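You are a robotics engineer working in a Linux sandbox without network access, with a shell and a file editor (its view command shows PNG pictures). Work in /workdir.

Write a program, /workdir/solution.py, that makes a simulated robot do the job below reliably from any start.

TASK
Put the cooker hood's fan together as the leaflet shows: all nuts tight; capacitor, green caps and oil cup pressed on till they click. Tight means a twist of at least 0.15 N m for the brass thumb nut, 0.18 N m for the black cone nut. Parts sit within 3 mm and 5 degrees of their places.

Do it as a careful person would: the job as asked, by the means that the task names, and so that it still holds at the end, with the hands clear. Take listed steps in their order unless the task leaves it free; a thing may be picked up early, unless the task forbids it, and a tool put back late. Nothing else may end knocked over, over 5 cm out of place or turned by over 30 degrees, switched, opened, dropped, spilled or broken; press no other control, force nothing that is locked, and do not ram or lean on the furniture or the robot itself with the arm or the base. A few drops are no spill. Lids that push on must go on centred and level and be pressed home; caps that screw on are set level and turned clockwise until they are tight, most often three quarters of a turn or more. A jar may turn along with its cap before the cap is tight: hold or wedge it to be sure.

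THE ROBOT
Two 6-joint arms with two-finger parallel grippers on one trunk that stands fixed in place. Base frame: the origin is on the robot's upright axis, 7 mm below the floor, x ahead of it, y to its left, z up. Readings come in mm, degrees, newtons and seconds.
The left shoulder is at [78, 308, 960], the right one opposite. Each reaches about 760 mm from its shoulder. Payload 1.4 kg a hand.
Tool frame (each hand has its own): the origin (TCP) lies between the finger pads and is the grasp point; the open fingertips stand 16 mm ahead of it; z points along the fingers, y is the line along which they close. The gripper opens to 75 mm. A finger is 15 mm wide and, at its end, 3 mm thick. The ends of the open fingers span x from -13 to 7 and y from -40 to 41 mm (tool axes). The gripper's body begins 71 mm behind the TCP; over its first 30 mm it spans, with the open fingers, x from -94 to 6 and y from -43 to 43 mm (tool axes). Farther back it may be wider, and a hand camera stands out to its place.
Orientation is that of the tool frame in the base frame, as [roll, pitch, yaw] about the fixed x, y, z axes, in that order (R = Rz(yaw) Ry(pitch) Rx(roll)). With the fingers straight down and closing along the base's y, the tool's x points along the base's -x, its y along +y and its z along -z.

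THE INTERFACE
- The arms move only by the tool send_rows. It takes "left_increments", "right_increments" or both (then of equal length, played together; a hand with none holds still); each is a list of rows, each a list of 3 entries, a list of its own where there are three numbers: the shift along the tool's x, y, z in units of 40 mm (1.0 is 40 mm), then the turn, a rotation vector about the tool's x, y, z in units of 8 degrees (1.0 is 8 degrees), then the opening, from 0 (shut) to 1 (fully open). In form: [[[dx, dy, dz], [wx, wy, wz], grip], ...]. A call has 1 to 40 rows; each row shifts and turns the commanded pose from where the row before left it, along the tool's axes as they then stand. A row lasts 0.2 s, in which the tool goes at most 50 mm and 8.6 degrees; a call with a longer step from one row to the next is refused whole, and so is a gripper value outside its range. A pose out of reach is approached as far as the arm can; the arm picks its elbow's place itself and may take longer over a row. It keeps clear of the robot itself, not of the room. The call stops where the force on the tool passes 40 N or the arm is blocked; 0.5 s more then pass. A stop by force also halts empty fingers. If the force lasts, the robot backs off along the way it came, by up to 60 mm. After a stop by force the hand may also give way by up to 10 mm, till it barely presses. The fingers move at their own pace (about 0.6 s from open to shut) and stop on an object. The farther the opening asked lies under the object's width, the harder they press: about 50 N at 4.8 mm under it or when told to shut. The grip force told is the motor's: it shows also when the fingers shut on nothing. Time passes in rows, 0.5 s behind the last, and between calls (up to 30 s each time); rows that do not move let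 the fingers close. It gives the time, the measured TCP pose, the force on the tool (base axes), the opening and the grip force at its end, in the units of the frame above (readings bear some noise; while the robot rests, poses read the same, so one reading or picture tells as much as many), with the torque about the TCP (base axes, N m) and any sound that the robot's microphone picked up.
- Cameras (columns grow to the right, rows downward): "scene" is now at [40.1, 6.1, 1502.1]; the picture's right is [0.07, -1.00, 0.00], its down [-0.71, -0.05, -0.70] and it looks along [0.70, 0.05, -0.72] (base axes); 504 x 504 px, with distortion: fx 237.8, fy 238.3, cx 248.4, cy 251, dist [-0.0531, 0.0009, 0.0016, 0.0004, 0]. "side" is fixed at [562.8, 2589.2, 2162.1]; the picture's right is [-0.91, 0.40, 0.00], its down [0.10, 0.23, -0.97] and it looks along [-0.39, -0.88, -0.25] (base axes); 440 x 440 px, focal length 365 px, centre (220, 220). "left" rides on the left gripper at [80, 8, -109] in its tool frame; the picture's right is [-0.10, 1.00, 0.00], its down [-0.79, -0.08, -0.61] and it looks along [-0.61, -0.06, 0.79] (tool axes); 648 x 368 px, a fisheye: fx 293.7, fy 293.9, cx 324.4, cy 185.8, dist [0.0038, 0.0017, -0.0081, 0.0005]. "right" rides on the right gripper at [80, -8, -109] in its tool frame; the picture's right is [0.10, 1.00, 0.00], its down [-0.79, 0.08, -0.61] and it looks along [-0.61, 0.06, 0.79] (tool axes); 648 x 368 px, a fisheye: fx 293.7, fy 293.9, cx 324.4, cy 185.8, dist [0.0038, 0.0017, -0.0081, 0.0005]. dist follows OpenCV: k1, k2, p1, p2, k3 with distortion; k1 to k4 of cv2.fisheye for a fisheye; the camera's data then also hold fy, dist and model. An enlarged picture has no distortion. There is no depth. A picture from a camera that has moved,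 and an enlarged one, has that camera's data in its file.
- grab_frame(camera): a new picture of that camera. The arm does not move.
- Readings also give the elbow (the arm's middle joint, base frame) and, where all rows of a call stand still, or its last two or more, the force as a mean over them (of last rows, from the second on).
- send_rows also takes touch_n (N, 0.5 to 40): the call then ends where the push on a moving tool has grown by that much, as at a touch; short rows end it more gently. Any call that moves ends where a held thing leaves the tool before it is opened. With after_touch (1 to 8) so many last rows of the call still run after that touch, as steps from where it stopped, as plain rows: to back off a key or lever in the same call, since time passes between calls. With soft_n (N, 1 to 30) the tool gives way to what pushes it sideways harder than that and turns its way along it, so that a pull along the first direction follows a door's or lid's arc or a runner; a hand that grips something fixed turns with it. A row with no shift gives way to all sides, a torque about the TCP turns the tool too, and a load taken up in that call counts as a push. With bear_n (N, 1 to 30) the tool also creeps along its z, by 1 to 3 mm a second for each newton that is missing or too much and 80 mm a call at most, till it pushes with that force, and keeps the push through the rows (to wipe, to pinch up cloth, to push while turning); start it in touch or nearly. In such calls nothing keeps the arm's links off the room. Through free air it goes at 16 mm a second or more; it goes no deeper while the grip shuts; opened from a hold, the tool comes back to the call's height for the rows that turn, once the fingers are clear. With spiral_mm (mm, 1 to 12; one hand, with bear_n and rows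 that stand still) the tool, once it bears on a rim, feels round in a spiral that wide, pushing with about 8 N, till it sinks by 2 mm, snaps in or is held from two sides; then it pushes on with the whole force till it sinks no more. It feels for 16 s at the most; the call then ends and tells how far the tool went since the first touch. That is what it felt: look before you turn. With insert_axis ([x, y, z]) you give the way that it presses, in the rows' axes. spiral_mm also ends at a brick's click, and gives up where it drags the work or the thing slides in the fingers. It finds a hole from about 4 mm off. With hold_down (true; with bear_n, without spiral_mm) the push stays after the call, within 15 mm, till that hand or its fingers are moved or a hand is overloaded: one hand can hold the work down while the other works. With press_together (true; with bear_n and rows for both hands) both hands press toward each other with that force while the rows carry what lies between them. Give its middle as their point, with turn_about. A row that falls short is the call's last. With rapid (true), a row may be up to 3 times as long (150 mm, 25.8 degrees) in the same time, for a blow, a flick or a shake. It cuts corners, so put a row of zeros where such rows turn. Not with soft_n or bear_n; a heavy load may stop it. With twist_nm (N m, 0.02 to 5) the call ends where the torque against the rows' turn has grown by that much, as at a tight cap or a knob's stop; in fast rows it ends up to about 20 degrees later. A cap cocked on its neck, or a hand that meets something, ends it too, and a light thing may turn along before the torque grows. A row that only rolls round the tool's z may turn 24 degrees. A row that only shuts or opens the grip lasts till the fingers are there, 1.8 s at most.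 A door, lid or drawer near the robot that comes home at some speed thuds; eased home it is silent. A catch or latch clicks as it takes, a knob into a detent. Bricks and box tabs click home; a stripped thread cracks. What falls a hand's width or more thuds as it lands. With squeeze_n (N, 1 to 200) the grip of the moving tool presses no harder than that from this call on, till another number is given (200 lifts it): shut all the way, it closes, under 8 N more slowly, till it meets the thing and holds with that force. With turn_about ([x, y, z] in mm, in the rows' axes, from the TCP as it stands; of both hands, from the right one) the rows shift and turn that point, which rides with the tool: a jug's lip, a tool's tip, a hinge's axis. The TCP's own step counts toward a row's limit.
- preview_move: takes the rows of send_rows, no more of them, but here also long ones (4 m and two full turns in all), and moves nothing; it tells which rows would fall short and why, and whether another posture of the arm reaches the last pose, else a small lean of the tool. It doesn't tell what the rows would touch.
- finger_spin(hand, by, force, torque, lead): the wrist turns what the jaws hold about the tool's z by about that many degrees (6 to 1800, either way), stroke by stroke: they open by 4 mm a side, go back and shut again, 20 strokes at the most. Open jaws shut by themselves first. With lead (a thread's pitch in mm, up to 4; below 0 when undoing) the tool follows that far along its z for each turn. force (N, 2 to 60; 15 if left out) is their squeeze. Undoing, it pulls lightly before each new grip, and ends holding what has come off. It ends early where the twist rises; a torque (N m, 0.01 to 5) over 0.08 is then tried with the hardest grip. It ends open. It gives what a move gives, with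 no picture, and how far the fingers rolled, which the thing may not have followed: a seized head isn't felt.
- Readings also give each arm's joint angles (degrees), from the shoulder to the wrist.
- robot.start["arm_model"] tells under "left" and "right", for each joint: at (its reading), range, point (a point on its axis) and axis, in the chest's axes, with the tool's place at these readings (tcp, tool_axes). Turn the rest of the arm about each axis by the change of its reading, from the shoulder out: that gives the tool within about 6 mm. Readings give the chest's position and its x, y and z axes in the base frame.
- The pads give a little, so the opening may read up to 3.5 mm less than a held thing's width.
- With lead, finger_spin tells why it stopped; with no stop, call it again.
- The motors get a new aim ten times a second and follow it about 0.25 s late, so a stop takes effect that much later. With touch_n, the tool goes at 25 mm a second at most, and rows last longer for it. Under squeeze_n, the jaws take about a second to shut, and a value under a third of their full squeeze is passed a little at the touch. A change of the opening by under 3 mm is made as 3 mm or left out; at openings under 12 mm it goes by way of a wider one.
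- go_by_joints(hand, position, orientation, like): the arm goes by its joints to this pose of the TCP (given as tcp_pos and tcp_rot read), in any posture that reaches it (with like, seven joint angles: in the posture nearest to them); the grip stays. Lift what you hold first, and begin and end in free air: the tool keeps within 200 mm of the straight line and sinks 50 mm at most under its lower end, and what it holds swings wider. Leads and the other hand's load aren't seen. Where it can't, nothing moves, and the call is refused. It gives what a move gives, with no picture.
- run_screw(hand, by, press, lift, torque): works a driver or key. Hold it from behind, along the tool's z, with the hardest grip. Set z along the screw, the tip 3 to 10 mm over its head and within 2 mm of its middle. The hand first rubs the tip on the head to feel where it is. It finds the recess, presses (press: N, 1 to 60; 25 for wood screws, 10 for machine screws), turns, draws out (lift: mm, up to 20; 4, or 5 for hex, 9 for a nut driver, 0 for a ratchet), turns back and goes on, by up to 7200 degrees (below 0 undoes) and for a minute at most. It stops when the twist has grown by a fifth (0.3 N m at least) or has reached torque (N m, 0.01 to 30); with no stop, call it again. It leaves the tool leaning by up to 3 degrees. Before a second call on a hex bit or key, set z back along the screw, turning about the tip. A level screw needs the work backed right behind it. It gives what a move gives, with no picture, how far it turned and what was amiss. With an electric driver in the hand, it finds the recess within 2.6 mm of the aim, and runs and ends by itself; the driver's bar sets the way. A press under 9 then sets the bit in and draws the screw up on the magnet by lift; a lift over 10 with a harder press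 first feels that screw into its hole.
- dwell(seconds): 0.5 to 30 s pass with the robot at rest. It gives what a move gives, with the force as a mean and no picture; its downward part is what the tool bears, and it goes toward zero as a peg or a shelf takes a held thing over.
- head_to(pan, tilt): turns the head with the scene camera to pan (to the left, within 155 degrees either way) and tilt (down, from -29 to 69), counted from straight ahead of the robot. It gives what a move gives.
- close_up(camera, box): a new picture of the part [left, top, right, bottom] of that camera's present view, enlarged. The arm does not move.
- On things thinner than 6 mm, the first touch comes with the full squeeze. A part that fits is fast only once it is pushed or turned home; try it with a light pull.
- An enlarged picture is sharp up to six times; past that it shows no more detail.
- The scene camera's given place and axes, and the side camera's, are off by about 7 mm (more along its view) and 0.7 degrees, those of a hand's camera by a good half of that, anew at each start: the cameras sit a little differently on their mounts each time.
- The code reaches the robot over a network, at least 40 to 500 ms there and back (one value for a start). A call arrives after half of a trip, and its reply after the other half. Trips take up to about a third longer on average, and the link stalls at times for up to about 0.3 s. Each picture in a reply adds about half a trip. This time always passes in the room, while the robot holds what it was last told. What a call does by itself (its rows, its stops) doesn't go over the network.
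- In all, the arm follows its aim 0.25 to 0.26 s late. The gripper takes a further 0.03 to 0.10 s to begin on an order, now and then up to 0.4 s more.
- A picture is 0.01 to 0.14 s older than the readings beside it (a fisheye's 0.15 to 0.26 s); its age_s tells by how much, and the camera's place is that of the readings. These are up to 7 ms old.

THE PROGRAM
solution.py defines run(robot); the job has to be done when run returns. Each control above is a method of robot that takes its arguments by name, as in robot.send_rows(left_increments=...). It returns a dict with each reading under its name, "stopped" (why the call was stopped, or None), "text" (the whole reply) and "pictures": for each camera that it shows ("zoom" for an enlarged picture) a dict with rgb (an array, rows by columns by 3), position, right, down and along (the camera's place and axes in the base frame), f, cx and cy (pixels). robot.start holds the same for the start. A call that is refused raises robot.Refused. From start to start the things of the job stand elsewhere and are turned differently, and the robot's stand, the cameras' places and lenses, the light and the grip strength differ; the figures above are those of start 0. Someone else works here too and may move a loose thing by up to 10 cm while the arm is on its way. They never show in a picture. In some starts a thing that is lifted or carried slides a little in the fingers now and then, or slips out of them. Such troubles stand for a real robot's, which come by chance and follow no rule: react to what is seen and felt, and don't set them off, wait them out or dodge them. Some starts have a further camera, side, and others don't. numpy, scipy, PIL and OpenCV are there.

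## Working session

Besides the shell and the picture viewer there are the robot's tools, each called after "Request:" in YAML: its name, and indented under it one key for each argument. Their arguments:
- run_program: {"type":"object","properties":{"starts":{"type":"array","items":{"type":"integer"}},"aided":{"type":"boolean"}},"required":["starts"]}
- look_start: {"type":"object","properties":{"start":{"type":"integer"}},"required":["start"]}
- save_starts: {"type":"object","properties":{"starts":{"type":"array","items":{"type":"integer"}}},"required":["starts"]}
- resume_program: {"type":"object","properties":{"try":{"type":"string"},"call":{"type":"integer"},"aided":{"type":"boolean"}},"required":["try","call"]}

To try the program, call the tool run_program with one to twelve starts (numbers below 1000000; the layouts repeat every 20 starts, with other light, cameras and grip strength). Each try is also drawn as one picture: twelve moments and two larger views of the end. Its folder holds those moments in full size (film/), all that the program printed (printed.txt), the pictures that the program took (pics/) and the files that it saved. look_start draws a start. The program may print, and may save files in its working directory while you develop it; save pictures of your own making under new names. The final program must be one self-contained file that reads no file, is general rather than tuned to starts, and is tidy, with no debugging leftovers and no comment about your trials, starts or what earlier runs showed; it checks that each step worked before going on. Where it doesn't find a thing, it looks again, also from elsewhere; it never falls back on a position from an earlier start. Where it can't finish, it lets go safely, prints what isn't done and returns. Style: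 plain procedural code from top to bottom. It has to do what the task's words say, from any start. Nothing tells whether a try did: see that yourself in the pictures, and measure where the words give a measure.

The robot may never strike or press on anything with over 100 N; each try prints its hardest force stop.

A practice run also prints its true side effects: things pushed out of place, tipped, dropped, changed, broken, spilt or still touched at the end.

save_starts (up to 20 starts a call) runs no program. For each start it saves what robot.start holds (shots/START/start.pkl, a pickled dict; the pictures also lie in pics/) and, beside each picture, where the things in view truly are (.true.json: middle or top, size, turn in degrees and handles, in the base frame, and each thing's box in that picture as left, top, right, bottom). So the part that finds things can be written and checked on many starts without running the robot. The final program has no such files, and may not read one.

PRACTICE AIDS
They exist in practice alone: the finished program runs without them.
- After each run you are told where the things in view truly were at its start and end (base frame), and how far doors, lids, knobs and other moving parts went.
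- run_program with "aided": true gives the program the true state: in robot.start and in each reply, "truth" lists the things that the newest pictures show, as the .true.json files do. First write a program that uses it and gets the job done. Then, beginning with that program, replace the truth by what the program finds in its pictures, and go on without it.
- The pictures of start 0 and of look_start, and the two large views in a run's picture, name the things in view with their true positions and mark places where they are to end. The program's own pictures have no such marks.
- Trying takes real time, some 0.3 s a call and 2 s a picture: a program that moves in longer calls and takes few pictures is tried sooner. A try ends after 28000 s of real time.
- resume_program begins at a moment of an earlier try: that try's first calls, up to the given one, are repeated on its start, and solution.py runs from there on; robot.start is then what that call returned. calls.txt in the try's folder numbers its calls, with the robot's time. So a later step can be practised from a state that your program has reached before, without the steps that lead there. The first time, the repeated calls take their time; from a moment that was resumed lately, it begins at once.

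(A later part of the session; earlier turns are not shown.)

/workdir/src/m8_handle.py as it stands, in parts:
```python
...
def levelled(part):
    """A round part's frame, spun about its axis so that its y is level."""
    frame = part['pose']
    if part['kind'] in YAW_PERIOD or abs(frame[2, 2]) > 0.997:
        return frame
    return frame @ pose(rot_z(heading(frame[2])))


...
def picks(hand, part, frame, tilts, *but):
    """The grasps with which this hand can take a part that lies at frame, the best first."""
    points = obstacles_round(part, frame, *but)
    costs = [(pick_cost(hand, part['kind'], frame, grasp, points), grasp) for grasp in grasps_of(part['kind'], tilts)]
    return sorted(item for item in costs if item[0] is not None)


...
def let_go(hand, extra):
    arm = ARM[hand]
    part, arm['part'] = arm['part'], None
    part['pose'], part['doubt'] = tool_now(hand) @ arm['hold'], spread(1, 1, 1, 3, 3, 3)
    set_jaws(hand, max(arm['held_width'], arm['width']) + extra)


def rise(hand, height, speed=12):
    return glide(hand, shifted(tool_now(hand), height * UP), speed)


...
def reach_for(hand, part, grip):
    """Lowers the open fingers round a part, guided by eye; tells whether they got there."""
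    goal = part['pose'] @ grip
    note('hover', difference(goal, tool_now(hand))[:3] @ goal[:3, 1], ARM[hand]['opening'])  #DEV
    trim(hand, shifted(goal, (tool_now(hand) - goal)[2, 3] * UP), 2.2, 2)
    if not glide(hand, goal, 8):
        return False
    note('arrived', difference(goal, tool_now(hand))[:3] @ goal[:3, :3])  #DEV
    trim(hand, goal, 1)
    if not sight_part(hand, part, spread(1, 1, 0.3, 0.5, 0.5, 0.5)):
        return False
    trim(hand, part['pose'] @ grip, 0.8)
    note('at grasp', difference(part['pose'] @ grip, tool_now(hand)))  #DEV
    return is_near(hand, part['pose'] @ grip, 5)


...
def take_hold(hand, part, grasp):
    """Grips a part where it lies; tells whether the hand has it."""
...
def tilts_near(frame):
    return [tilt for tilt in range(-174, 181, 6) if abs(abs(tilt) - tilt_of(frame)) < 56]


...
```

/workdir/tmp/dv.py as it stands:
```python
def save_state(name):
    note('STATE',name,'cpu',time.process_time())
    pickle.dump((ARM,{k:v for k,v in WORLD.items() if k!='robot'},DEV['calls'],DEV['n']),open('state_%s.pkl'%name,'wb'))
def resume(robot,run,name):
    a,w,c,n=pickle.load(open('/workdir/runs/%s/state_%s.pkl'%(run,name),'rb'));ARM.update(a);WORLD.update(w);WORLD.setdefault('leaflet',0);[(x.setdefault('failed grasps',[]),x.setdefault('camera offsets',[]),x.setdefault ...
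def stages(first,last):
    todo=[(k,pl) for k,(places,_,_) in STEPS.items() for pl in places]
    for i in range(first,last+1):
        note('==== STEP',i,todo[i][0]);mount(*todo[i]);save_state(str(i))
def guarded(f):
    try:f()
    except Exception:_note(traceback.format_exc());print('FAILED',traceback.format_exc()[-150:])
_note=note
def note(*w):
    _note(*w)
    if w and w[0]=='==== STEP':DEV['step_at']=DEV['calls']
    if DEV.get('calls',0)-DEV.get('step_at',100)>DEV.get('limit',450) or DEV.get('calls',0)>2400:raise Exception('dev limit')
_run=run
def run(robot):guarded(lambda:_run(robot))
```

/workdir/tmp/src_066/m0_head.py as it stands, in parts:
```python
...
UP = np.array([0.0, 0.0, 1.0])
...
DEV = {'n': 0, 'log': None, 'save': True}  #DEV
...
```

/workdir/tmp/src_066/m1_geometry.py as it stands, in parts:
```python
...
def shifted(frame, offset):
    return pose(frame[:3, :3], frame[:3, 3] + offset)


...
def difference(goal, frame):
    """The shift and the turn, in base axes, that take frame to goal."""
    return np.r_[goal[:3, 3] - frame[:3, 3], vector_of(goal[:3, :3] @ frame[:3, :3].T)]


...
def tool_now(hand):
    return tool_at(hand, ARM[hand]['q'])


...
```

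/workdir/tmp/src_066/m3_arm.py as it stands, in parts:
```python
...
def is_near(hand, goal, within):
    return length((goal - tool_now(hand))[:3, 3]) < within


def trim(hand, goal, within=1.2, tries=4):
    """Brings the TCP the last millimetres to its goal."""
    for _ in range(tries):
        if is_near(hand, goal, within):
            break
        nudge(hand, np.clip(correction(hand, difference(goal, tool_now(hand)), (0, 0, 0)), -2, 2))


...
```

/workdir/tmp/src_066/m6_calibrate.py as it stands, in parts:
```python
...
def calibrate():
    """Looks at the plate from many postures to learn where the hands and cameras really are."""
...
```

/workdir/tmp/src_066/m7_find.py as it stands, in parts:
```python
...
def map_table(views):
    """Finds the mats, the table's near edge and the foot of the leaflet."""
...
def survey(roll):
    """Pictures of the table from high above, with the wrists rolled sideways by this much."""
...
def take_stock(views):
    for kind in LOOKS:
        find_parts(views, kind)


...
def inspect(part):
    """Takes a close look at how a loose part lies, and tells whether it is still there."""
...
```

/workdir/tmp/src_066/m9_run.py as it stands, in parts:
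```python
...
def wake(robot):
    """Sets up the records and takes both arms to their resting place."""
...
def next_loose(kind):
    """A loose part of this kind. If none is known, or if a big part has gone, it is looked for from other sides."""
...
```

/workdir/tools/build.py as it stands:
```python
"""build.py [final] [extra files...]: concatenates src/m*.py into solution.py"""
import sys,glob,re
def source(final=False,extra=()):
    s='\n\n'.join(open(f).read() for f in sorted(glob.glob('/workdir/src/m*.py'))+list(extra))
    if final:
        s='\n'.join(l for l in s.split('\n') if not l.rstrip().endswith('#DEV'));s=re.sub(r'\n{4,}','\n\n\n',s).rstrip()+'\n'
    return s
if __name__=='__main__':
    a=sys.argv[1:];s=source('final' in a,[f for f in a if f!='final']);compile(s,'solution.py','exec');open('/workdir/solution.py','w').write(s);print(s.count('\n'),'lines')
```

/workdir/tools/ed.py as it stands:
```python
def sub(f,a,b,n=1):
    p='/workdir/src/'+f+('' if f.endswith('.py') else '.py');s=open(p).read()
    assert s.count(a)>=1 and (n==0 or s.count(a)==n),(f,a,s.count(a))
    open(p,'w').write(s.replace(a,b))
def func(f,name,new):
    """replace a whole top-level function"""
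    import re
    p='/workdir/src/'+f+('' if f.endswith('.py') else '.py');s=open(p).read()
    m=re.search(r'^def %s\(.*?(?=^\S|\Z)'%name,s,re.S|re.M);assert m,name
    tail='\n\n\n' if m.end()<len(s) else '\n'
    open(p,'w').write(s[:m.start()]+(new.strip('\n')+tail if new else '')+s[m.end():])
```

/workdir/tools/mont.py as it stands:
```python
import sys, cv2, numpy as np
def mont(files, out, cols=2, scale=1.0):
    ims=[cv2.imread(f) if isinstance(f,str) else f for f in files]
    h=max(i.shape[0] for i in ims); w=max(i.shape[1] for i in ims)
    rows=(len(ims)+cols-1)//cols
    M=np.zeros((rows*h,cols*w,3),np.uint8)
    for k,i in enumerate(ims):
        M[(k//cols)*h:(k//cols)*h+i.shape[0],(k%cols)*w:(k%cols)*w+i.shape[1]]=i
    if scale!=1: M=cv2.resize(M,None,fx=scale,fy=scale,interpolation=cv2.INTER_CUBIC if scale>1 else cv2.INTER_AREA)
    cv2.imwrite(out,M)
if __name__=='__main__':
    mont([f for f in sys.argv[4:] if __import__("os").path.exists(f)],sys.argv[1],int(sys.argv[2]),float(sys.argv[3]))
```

```bash
cd /workdir; python3 - <<'EOF'
import glob,re,collections
n=0;low=collections.Counter()
for f in glob.glob('runs/05[58]_*/log.txt')+glob.glob('runs/063_*/log.txt'):
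    k=None
    for l in open(f):
        m=re.search(r'PICK \w+ ([a-z ]+) \(',l)
        if m:k=m[1]
        m=re.search(r'at grasp \[(.*)\]',l)
        if m:
            n+=1;z=float(m[1].split()[2])
            if z>2.5:low[k]+=1
print(n,low)
EOF
cat > /tmp/e.py <<'EOF'
from ed import *
sub('m8_handle', """    trim(hand, part['pose'] @ grip, 0.8)
    note('at grasp', difference(part['pose'] @ grip, tool_now(hand)))  #DEV
    return is_near(hand, part['pose'] @ grip, 5)""", """    goal = part['pose'] @ grip
    trim(hand, goal, 0.8)
    if (goal - tool_now(hand))[2, 3] > 2.5:     # nudges do not lift an outstretched arm
        note('TOO LOW', difference(goal, tool_now(hand)))  #DEV
        glide(hand, shifted(goal, 14 * UP))
        glide(hand, shifted(goal, 1.5 * UP), 6)
        note('again', difference(goal, tool_now(hand)))  #DEV
        trim(hand, goal, 2)
    note('at grasp', difference(goal, tool_now(hand)))  #DEV
    return is_near(hand, goal, 5)""")
EOF
cd tools; PYTHONPATH=.:$PYTHONPATH python3 /tmp/e.py; cd ..; cat > tmp/x.py <<'EOF'
_glide = glide
def glide(hand, goal, speed=12):
    return _glide(hand, shifted(goal, -4 * UP) if speed == 8 and DEV.get('low') else goal, speed)
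def run(robot):
    def f():
        wake(robot); calibrate(); views = survey(0); map_table(views); take_stock(views)
        DEV['low'] = True
        for i in range(4):
            g = next_loose('grease guard')
            if not inspect(g): continue
            fr = g['pose'] = levelled(g)
            options = picks('right', g, fr, tilts_near(fr))
            ok = take_hold('right', g, options[min(i // 2, len(options) - 1)][1])
            print(ok, end=' ')
            if ok: let_go('right', 12); rise('right', 30)
    guarded(f)
EOF
python3 tools/build.py tmp/dv.py tmp/x.py; sync
```

```text
741 Counter({'grease guard': 4, 'impeller': 2, 'spacer': 1, 'green cap': 1, 'capacitor': 1, 'housing': 1})
2940 lines
```

Request:
run_program:
  starts: [272,264,266]

```text
start 272: the program ran to its end; ended at 373 s after 177 calls; force stops 0; side effects: none; picture: runs/068_start272/film.png
truly, at the start (base frame, mm): fan back plate middle [522.0, 198.0, 808.0], turned 13.0 degrees; fan motor middle [458.0, -152.0, 790.0], turned -170.0 degrees; rubber mount middle [429.0, 432.0, 759.0], turned 71.0 degrees; rubber mount middle [294.0, 382.0, 749.0], turned -114.0 degrees; rubber mount middle [347.0, 664.0, 749.0], turned 31.0 degrees; white shaft spacer middle [373.0, 26.0, 749.0], turned -135.0 degrees; fan impeller middle [645.0, -14.0, 774.0], turned -78.0 degrees; fan housing middle [556.0, 573.0, 814.0], turned -164.0 degrees; grease guard middle [737.0, -208.0, 774.0], turned -54.0 degrees; brass thumb nut middle [305.0, 648.0, 752.0], turned 36.0 degrees; brass thumb nut middle [338.0, 533.0, 762.0], turned 42.0 degrees; brass thumb nut middle [272.0, 606.0, 762.0], turned -168.0 degrees; black cone nut middle [446.0, -315.0, 758.0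], turned -58.0 degrees; green push cap middle [371.0, 423.0, 762.0], turned 146.0 degrees; green push cap middle [595.0, 407.0, 762.0], turned 154.0 degrees; green push cap middle [389.0, 351.0, 762.0], turned -106.0 degrees
truly, at the end (base frame, mm): fan back plate middle [522.0, 198.0, 808.0], turned 13.0 degrees; fan motor middle [458.0, -152.0, 790.0], turned -170.0 degrees; rubber mount middle [429.0, 432.0, 759.0], turned 71.0 degrees; rubber mount middle [294.0, 382.0, 749.0], turned -114.0 degrees; rubber mount middle [347.0, 664.0, 749.0], turned 31.0 degrees; white shaft spacer middle [373.0, 26.0, 749.0], turned -135.0 degrees; fan impeller middle [645.0, -14.0, 774.0], turned -78.0 degrees; fan housing middle [556.0, 573.0, 814.0], turned -164.0 degrees; grease guard middle [741.0, -210.0, 774.0], turned -54.0 degrees; brass thumb nut middle [305.0, 648.0, 752.0], turned 36.0 degrees; brass thumb nut middle [338.0, 533.0, 762.0], turned 42.0 degrees; brass thumb nut middle [272.0, 606.0, 762.0], turned -168.0 degrees; black cone nut middle [446.0, -315.0, 758.0], turned -58.0 degrees; green push cap middle [371.0, 423.0, 762.0], turned 146.0 degrees; green push cap middle [595.0, 407.0, 762.0], turned 154.0 degrees; brown oil cup middle [587.0, -292.0, 764.0], turned -100.0 degrees
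False True True True

start 264: the program ran to its end; ended at 302 s after 183 calls; force stops 0; side effects: none; picture: runs/068_start264/film.png
truly, at the start (base frame, mm): fan back plate middle [502.0, 215.0, 810.0], turned -79.0 degrees; fan motor middle [458.0, -35.0, 792.0], turned -78.0 degrees; rubber mount middle [292.0, 313.0, 751.0], turned -115.0 degrees; rubber mount middle [278.0, 372.0, 751.0], turned 106.0 degrees; rubber mount middle [305.0, 464.0, 761.0], turned -78.0 degrees; white shaft spacer middle [415.0, -289.0, 751.0], turned -166.0 degrees; fan impeller middle [626.0, 11.0, 776.0], turned -78.0 degrees; fan housing middle [454.0, 565.0, 816.0], turned -78.0 degrees; grease guard middle [704.0, -120.0, 776.0], turned 97.0 degrees; brass thumb nut middle [295.0, 517.0, 764.0], turned -78.0 degrees; brass thumb nut middle [284.0, 568.0, 764.0], turned -78.0 degrees; brass thumb nut middle [274.0, 619.0, 764.0], turned -78.0 degrees; black cone nut middle [427.0, -154.0, 770.0], turned 32.0 degrees; green push cap middle [365.0, 369.0, 764.0], turned 94.0 degrees; green push cap middle [479.0, 338.0, 754.0], turned -5.0 degrees; green push cap middle [452.0, 433.0, 764.0], turned 53.0 degrees
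truly, at the end (base frame, mm): fan back plate middle [502.0, 215.0, 810.0], turned -79.0 degrees; fan motor middle [458.0, -35.0, 792.0], turned -78.0 degrees; rubber mount middle [292.0, 313.0, 751.0], turned -115.0 degrees; rubber mount middle [278.0, 372.0, 751.0], turned 106.0 degrees; rubber mount middle [305.0, 464.0, 761.0], turned -78.0 degrees; white shaft spacer middle [415.0, -289.0, 751.0], turned -166.0 degrees; fan impeller middle [626.0, 11.0, 776.0], turned -78.0 degrees; fan housing middle [454.0, 565.0, 816.0], turned -78.0 degrees; grease guard middle [706.0, -122.0, 776.0], turned 97.0 degrees; brass thumb nut middle [295.0, 517.0, 764.0], turned -78.0 degrees; brass thumb nut middle [284.0, 568.0, 764.0], turned -78.0 degrees; brass thumb nut middle [274.0, 619.0, 764.0], turned -78.0 degrees; black cone nut middle [427.0, -154.0, 770.0], turned 32.0 degrees; green push cap middle [365.0, 369.0, 764.0], turned 94.0 degrees; green push cap middle [479.0, 338.0, 754.0], turned -5.0 degrees; green push cap middle [452.0, 433.0, 764.0], turned 53.0 degrees
True True True True

start 266: the program ran to its end; ended at 364 s after 184 calls; force stops 0; side effects: none; picture: runs/068_start266/film.png
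truly, at the start (base frame, mm): fan back plate middle [511.0, 120.0, 813.0], turned -76.0 degrees; fan motor middle [456.0, -118.0, 795.0], turned -166.0 degrees; rubber mount middle [513.0, 301.0, 764.0], turned -32.0 degrees; rubber mount middle [326.0, 294.0, 764.0], turned 155.0 degrees; rubber mount middle [282.0, 481.0, 764.0], turned 30.0 degrees; white shaft spacer middle [585.0, -364.0, 754.0], turned 141.0 degrees; fan impeller middle [613.0, -70.0, 779.0], turned -74.0 degrees; fan housing middle [474.0, 522.0, 819.0], turned 101.0 degrees; grease guard middle [721.0, -310.0, 776.0], turned -110.0 degrees; brass thumb nut middle [256.0, 577.0, 757.0], turned 87.0 degrees; brass thumb nut middle [282.0, 424.0, 767.0], turned -48.0 degrees; brass thumb nut middle [355.0, 365.0, 767.0], turned 156.0 degrees; black cone nut middle [518.0, -283.0, 773.0], turned 15.0 degrees; green push cap middle [262.0, 233.0, 757.0], turned 159.0 degrees; green push cap middle [566.0, 349.0, 767.0], turned -141.0 degrees; green push cap middle [489.0, 359.0, 767.0], turned 142.0 degrees
truly, at the end (base frame, mm): fan back plate middle [511.0, 120.0, 813.0], turned -76.0 degrees; fan motor middle [456.0, -118.0, 795.0], turned -166.0 degrees; rubber mount middle [513.0, 301.0, 764.0], turned -32.0 degrees; rubber mount middle [326.0, 294.0, 764.0], turned 155.0 degrees; rubber mount middle [282.0, 481.0, 764.0], turned 30.0 degrees; white shaft spacer middle [585.0, -364.0, 754.0], turned 141.0 degrees; fan impeller middle [613.0, -70.0, 779.0], turned -74.0 degrees; fan housing middle [474.0, 522.0, 819.0], turned 101.0 degrees; grease guard middle [722.0, -312.0, 776.0], turned -110.0 degrees; brass thumb nut middle [256.0, 577.0, 757.0], turned 87.0 degrees; brass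 thumb nut middle [282.0, 424.0, 767.0], turned -48.0 degrees; brass thumb nut middle [355.0, 365.0, 767.0], turned 156.0 degrees; black cone nut middle [518.0, -283.0, 773.0], turned 15.0 degrees; green push cap middle [262.0, 233.0, 757.0], turned 159.0 degrees; green push cap middle [566.0, 349.0, 767.0], turned -141.0 degrees; green push cap middle [489.0, 359.0, 767.0], turned 142.0 degrees
True True True True
```

```bash
cd /workdir; for r in 272 264 266; do echo == $r; grep "PICK\|TOO LOW\|again\|at grasp\|closed" runs/068_start$r/log.txt | cut -c11-90; done
```

```text
== 272
PICK right grease guard (15, 54, 0) [ 731.01 -198.92  756.77]
PICK right grease guard (345, 54, 0) [ 730.32 -199.23  757.2 ]
TOO LOW [ 2.68  1.95  4.76  0.74 -0.8   0.53]
again [ 1.04  1.16  0.54  0.28 -0.15  0.22]
at grasp [ 1.04  1.16  0.54  0.28 -0.15  0.22]
closed grease guard 34.8 36
PICK right grease guard (0, 54, 0) [ 730.28 -200.76  757.69]
TOO LOW [ 1.76 -0.52  4.9  -0.06 -1.13 -0.71]
again [ 0.63 -0.74 -1.01  0.18 -0.17 -0.24]
at grasp [ 0.63 -0.74 -1.01  0.18 -0.17 -0.24]
closed grease guard 34.8 36
PICK right grease guard (195, 66, 0) [ 731.8  -200.86  757.38]
TOO LOW [ 2.49 -2.26  6.33  0.36  0.1   0.97]
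again [ 0.49  0.14  0.28  0.04 -0.45  0.09]
at grasp [ 0.49  0.14  0.28  0.04 -0.45  0.09]
closed grease guard 34.8 36
== 264
PICK right grease guard (45, 54, 0) [ 705.57 -119.56  756.25]
TOO LOW [ 0.94  0.96  3.48 -0.21 -0.44 -0.49]
again [-0.16  1.2  -0.08 -0.03 -0.13 -0.03]
at grasp [-0.16  1.2  -0.08 -0.03 -0.13 -0.03]
closed grease guard 34.7 36
PICK right grease guard (345, 54, 0) [ 706.93 -117.46  754.98]
at grasp [-1.05  0.26 -2.92  0.64  1.01  1.27]
closed grease guard 34.7 36
PICK right grease guard (45, 54, 0) [ 707.93 -120.84  755.53]
at grasp [ 0.21 -0.3   0.17  0.98 -0.38  0.23]
closed grease guard 34.7 36
PICK right grease guard (345, 54, 0) [ 707.13 -120.12  756.  ]
TOO LOW [ 1.01  0.65  2.91 -0.1  -0.68  0.12]
again [ 1.85 -0.35  2.04  0.22 -0.6  -0.08]
at grasp [ 0.08  0.67  1.14 -0.2  -0.33 -0.17]
closed grease guard 34.7 36
== 266
PICK right grease guard (255, 54, 0) [ 720.98 -317.67  755.59]
TOO LOW [ 1.52 -0.06  5.7  -0.09 -0.41 -0.29]
again [ 0.38 -0.32 -1.62  0.12 -0.1  -0.08]
at grasp [ 0.38 -0.32 -1.62  0.12 -0.1  -0.08]
closed grease guard 34.6 36
PICK right grease guard (255, 54, 0) [ 720.57 -319.17  755.73]
at grasp [ 0.18 -0.13  1.67  0.91 -0.17  0.88]
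closed grease guard 34.6 36
PICK right grease guard (240, 54, 0) [ 720.57 -319.77  755.65]
TOO LOW [ 1.3  -0.34  4.3  -0.46 -0.27 -0.7 ]
again [ 1.13  2.03  0.78 -0.03 -0.34 -0.02]
at grasp [-0.66  1.3  -0.91 -0.08  0.21 -0.14]
closed grease guard 34.6 36
PICK right grease guard (240, 54, 0) [ 721.11 -321.05  755.78]
at grasp [ 0.45 -0.31  2.28 -0.08  0.1  -0.77]
closed grease guard 34.6 36
```

```bash
cd /workdir; awk '/inspect grease/{n++} n==1' runs/068_start272/log.txt | cut -c1-220 | head -20
```

```text
 245  104 inspect grease guard right 47 0.76 3.57 [2.32 1.61 1.9 ]
 245  104 PICK right grease guard (15, 54, 0) [ 731.01 -198.92  756.77]
 249  106 sight part 48 0.53 [ 0.33 -1.11  1.01 -0.14 -0.04 -3.59]
 249  106 hover -1.41 48
 252  107 arrived [-3.06  2.67 -1.94]
 253  108 nudge [ 0.   -0.36  0.    0.21 -0.89  0.  ] [ 0.03 -0.04 -0.51  0.61 -0.98 -0.11]
 255  109 nudge [ 0.   -0.13  0.    0.09  0.18  0.  ] [0.1  0.02 0.   0.29 0.22 0.12]
 256  110 nudge [ 0.   -0.15  0.   -0.18  0.39  0.  ] [ 0.01  0.03  0.21 -0.1   0.05 -0.02]
 258  111 nudge [ 0.   -0.26  0.   -0.29  0.36  0.  ] [ 0.02 -0.12  0.49 -0.82  0.11 -0.11]
 258  112 sight part 49 0.33 [ 0.07  2.28 -0.78  0.37  0.24 -2.53]
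```

```bash
cd /workdir; python3 tools/mont.py tmp/m.png 3 0.7 runs/068_start272/v0{47,48,49}.jpg
```

```text
(no output)
```

View /workdir/tmp/m.png

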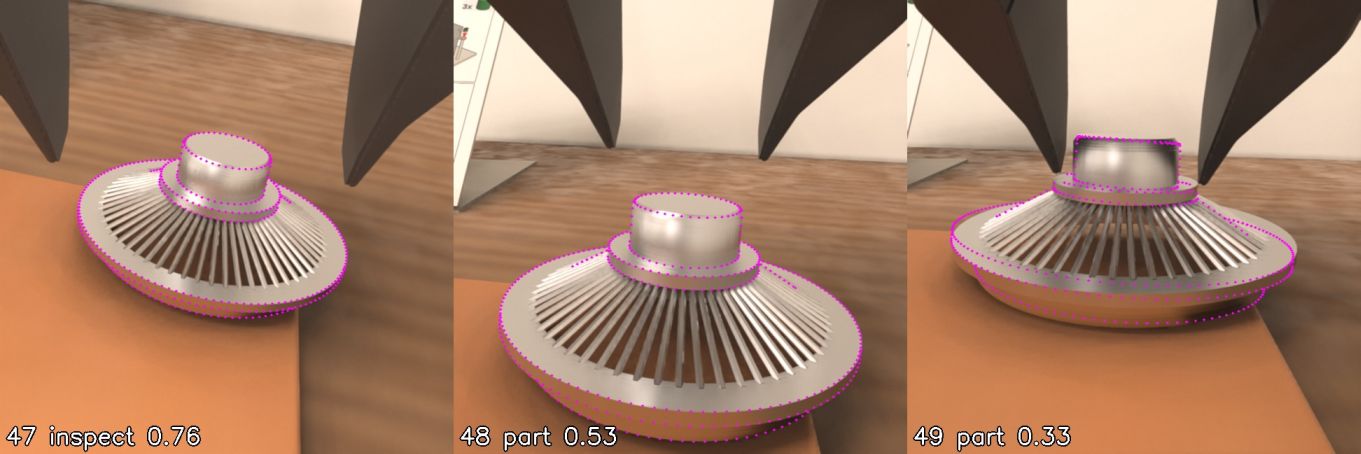

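```bash
cd /workdir; python3 tools/build.py final; python3 tools/lint.py | grep -v shadows | cut -c1-80; grep -n "DEV\|note(\|pickle\|open(\|truth\|traceback" solution.py | head; awk 'length>120' solution.py | wc -l; python3 -c "import solution" && cp solution.py tmp/final_069.py; rm -rf tmp/src_069; cp -r src tmp/src_069
sync; df -h /workdir | tail -1
```

```text
2800 lines
unused globals ['run']
long []
words []
{'slack': 6, 'robot': 4, 'clicked': 9, 'mats': 5, 'plate': 35, 'table': 16, 'par
0
/dev/vda        252G   22G   60G  28% /
```

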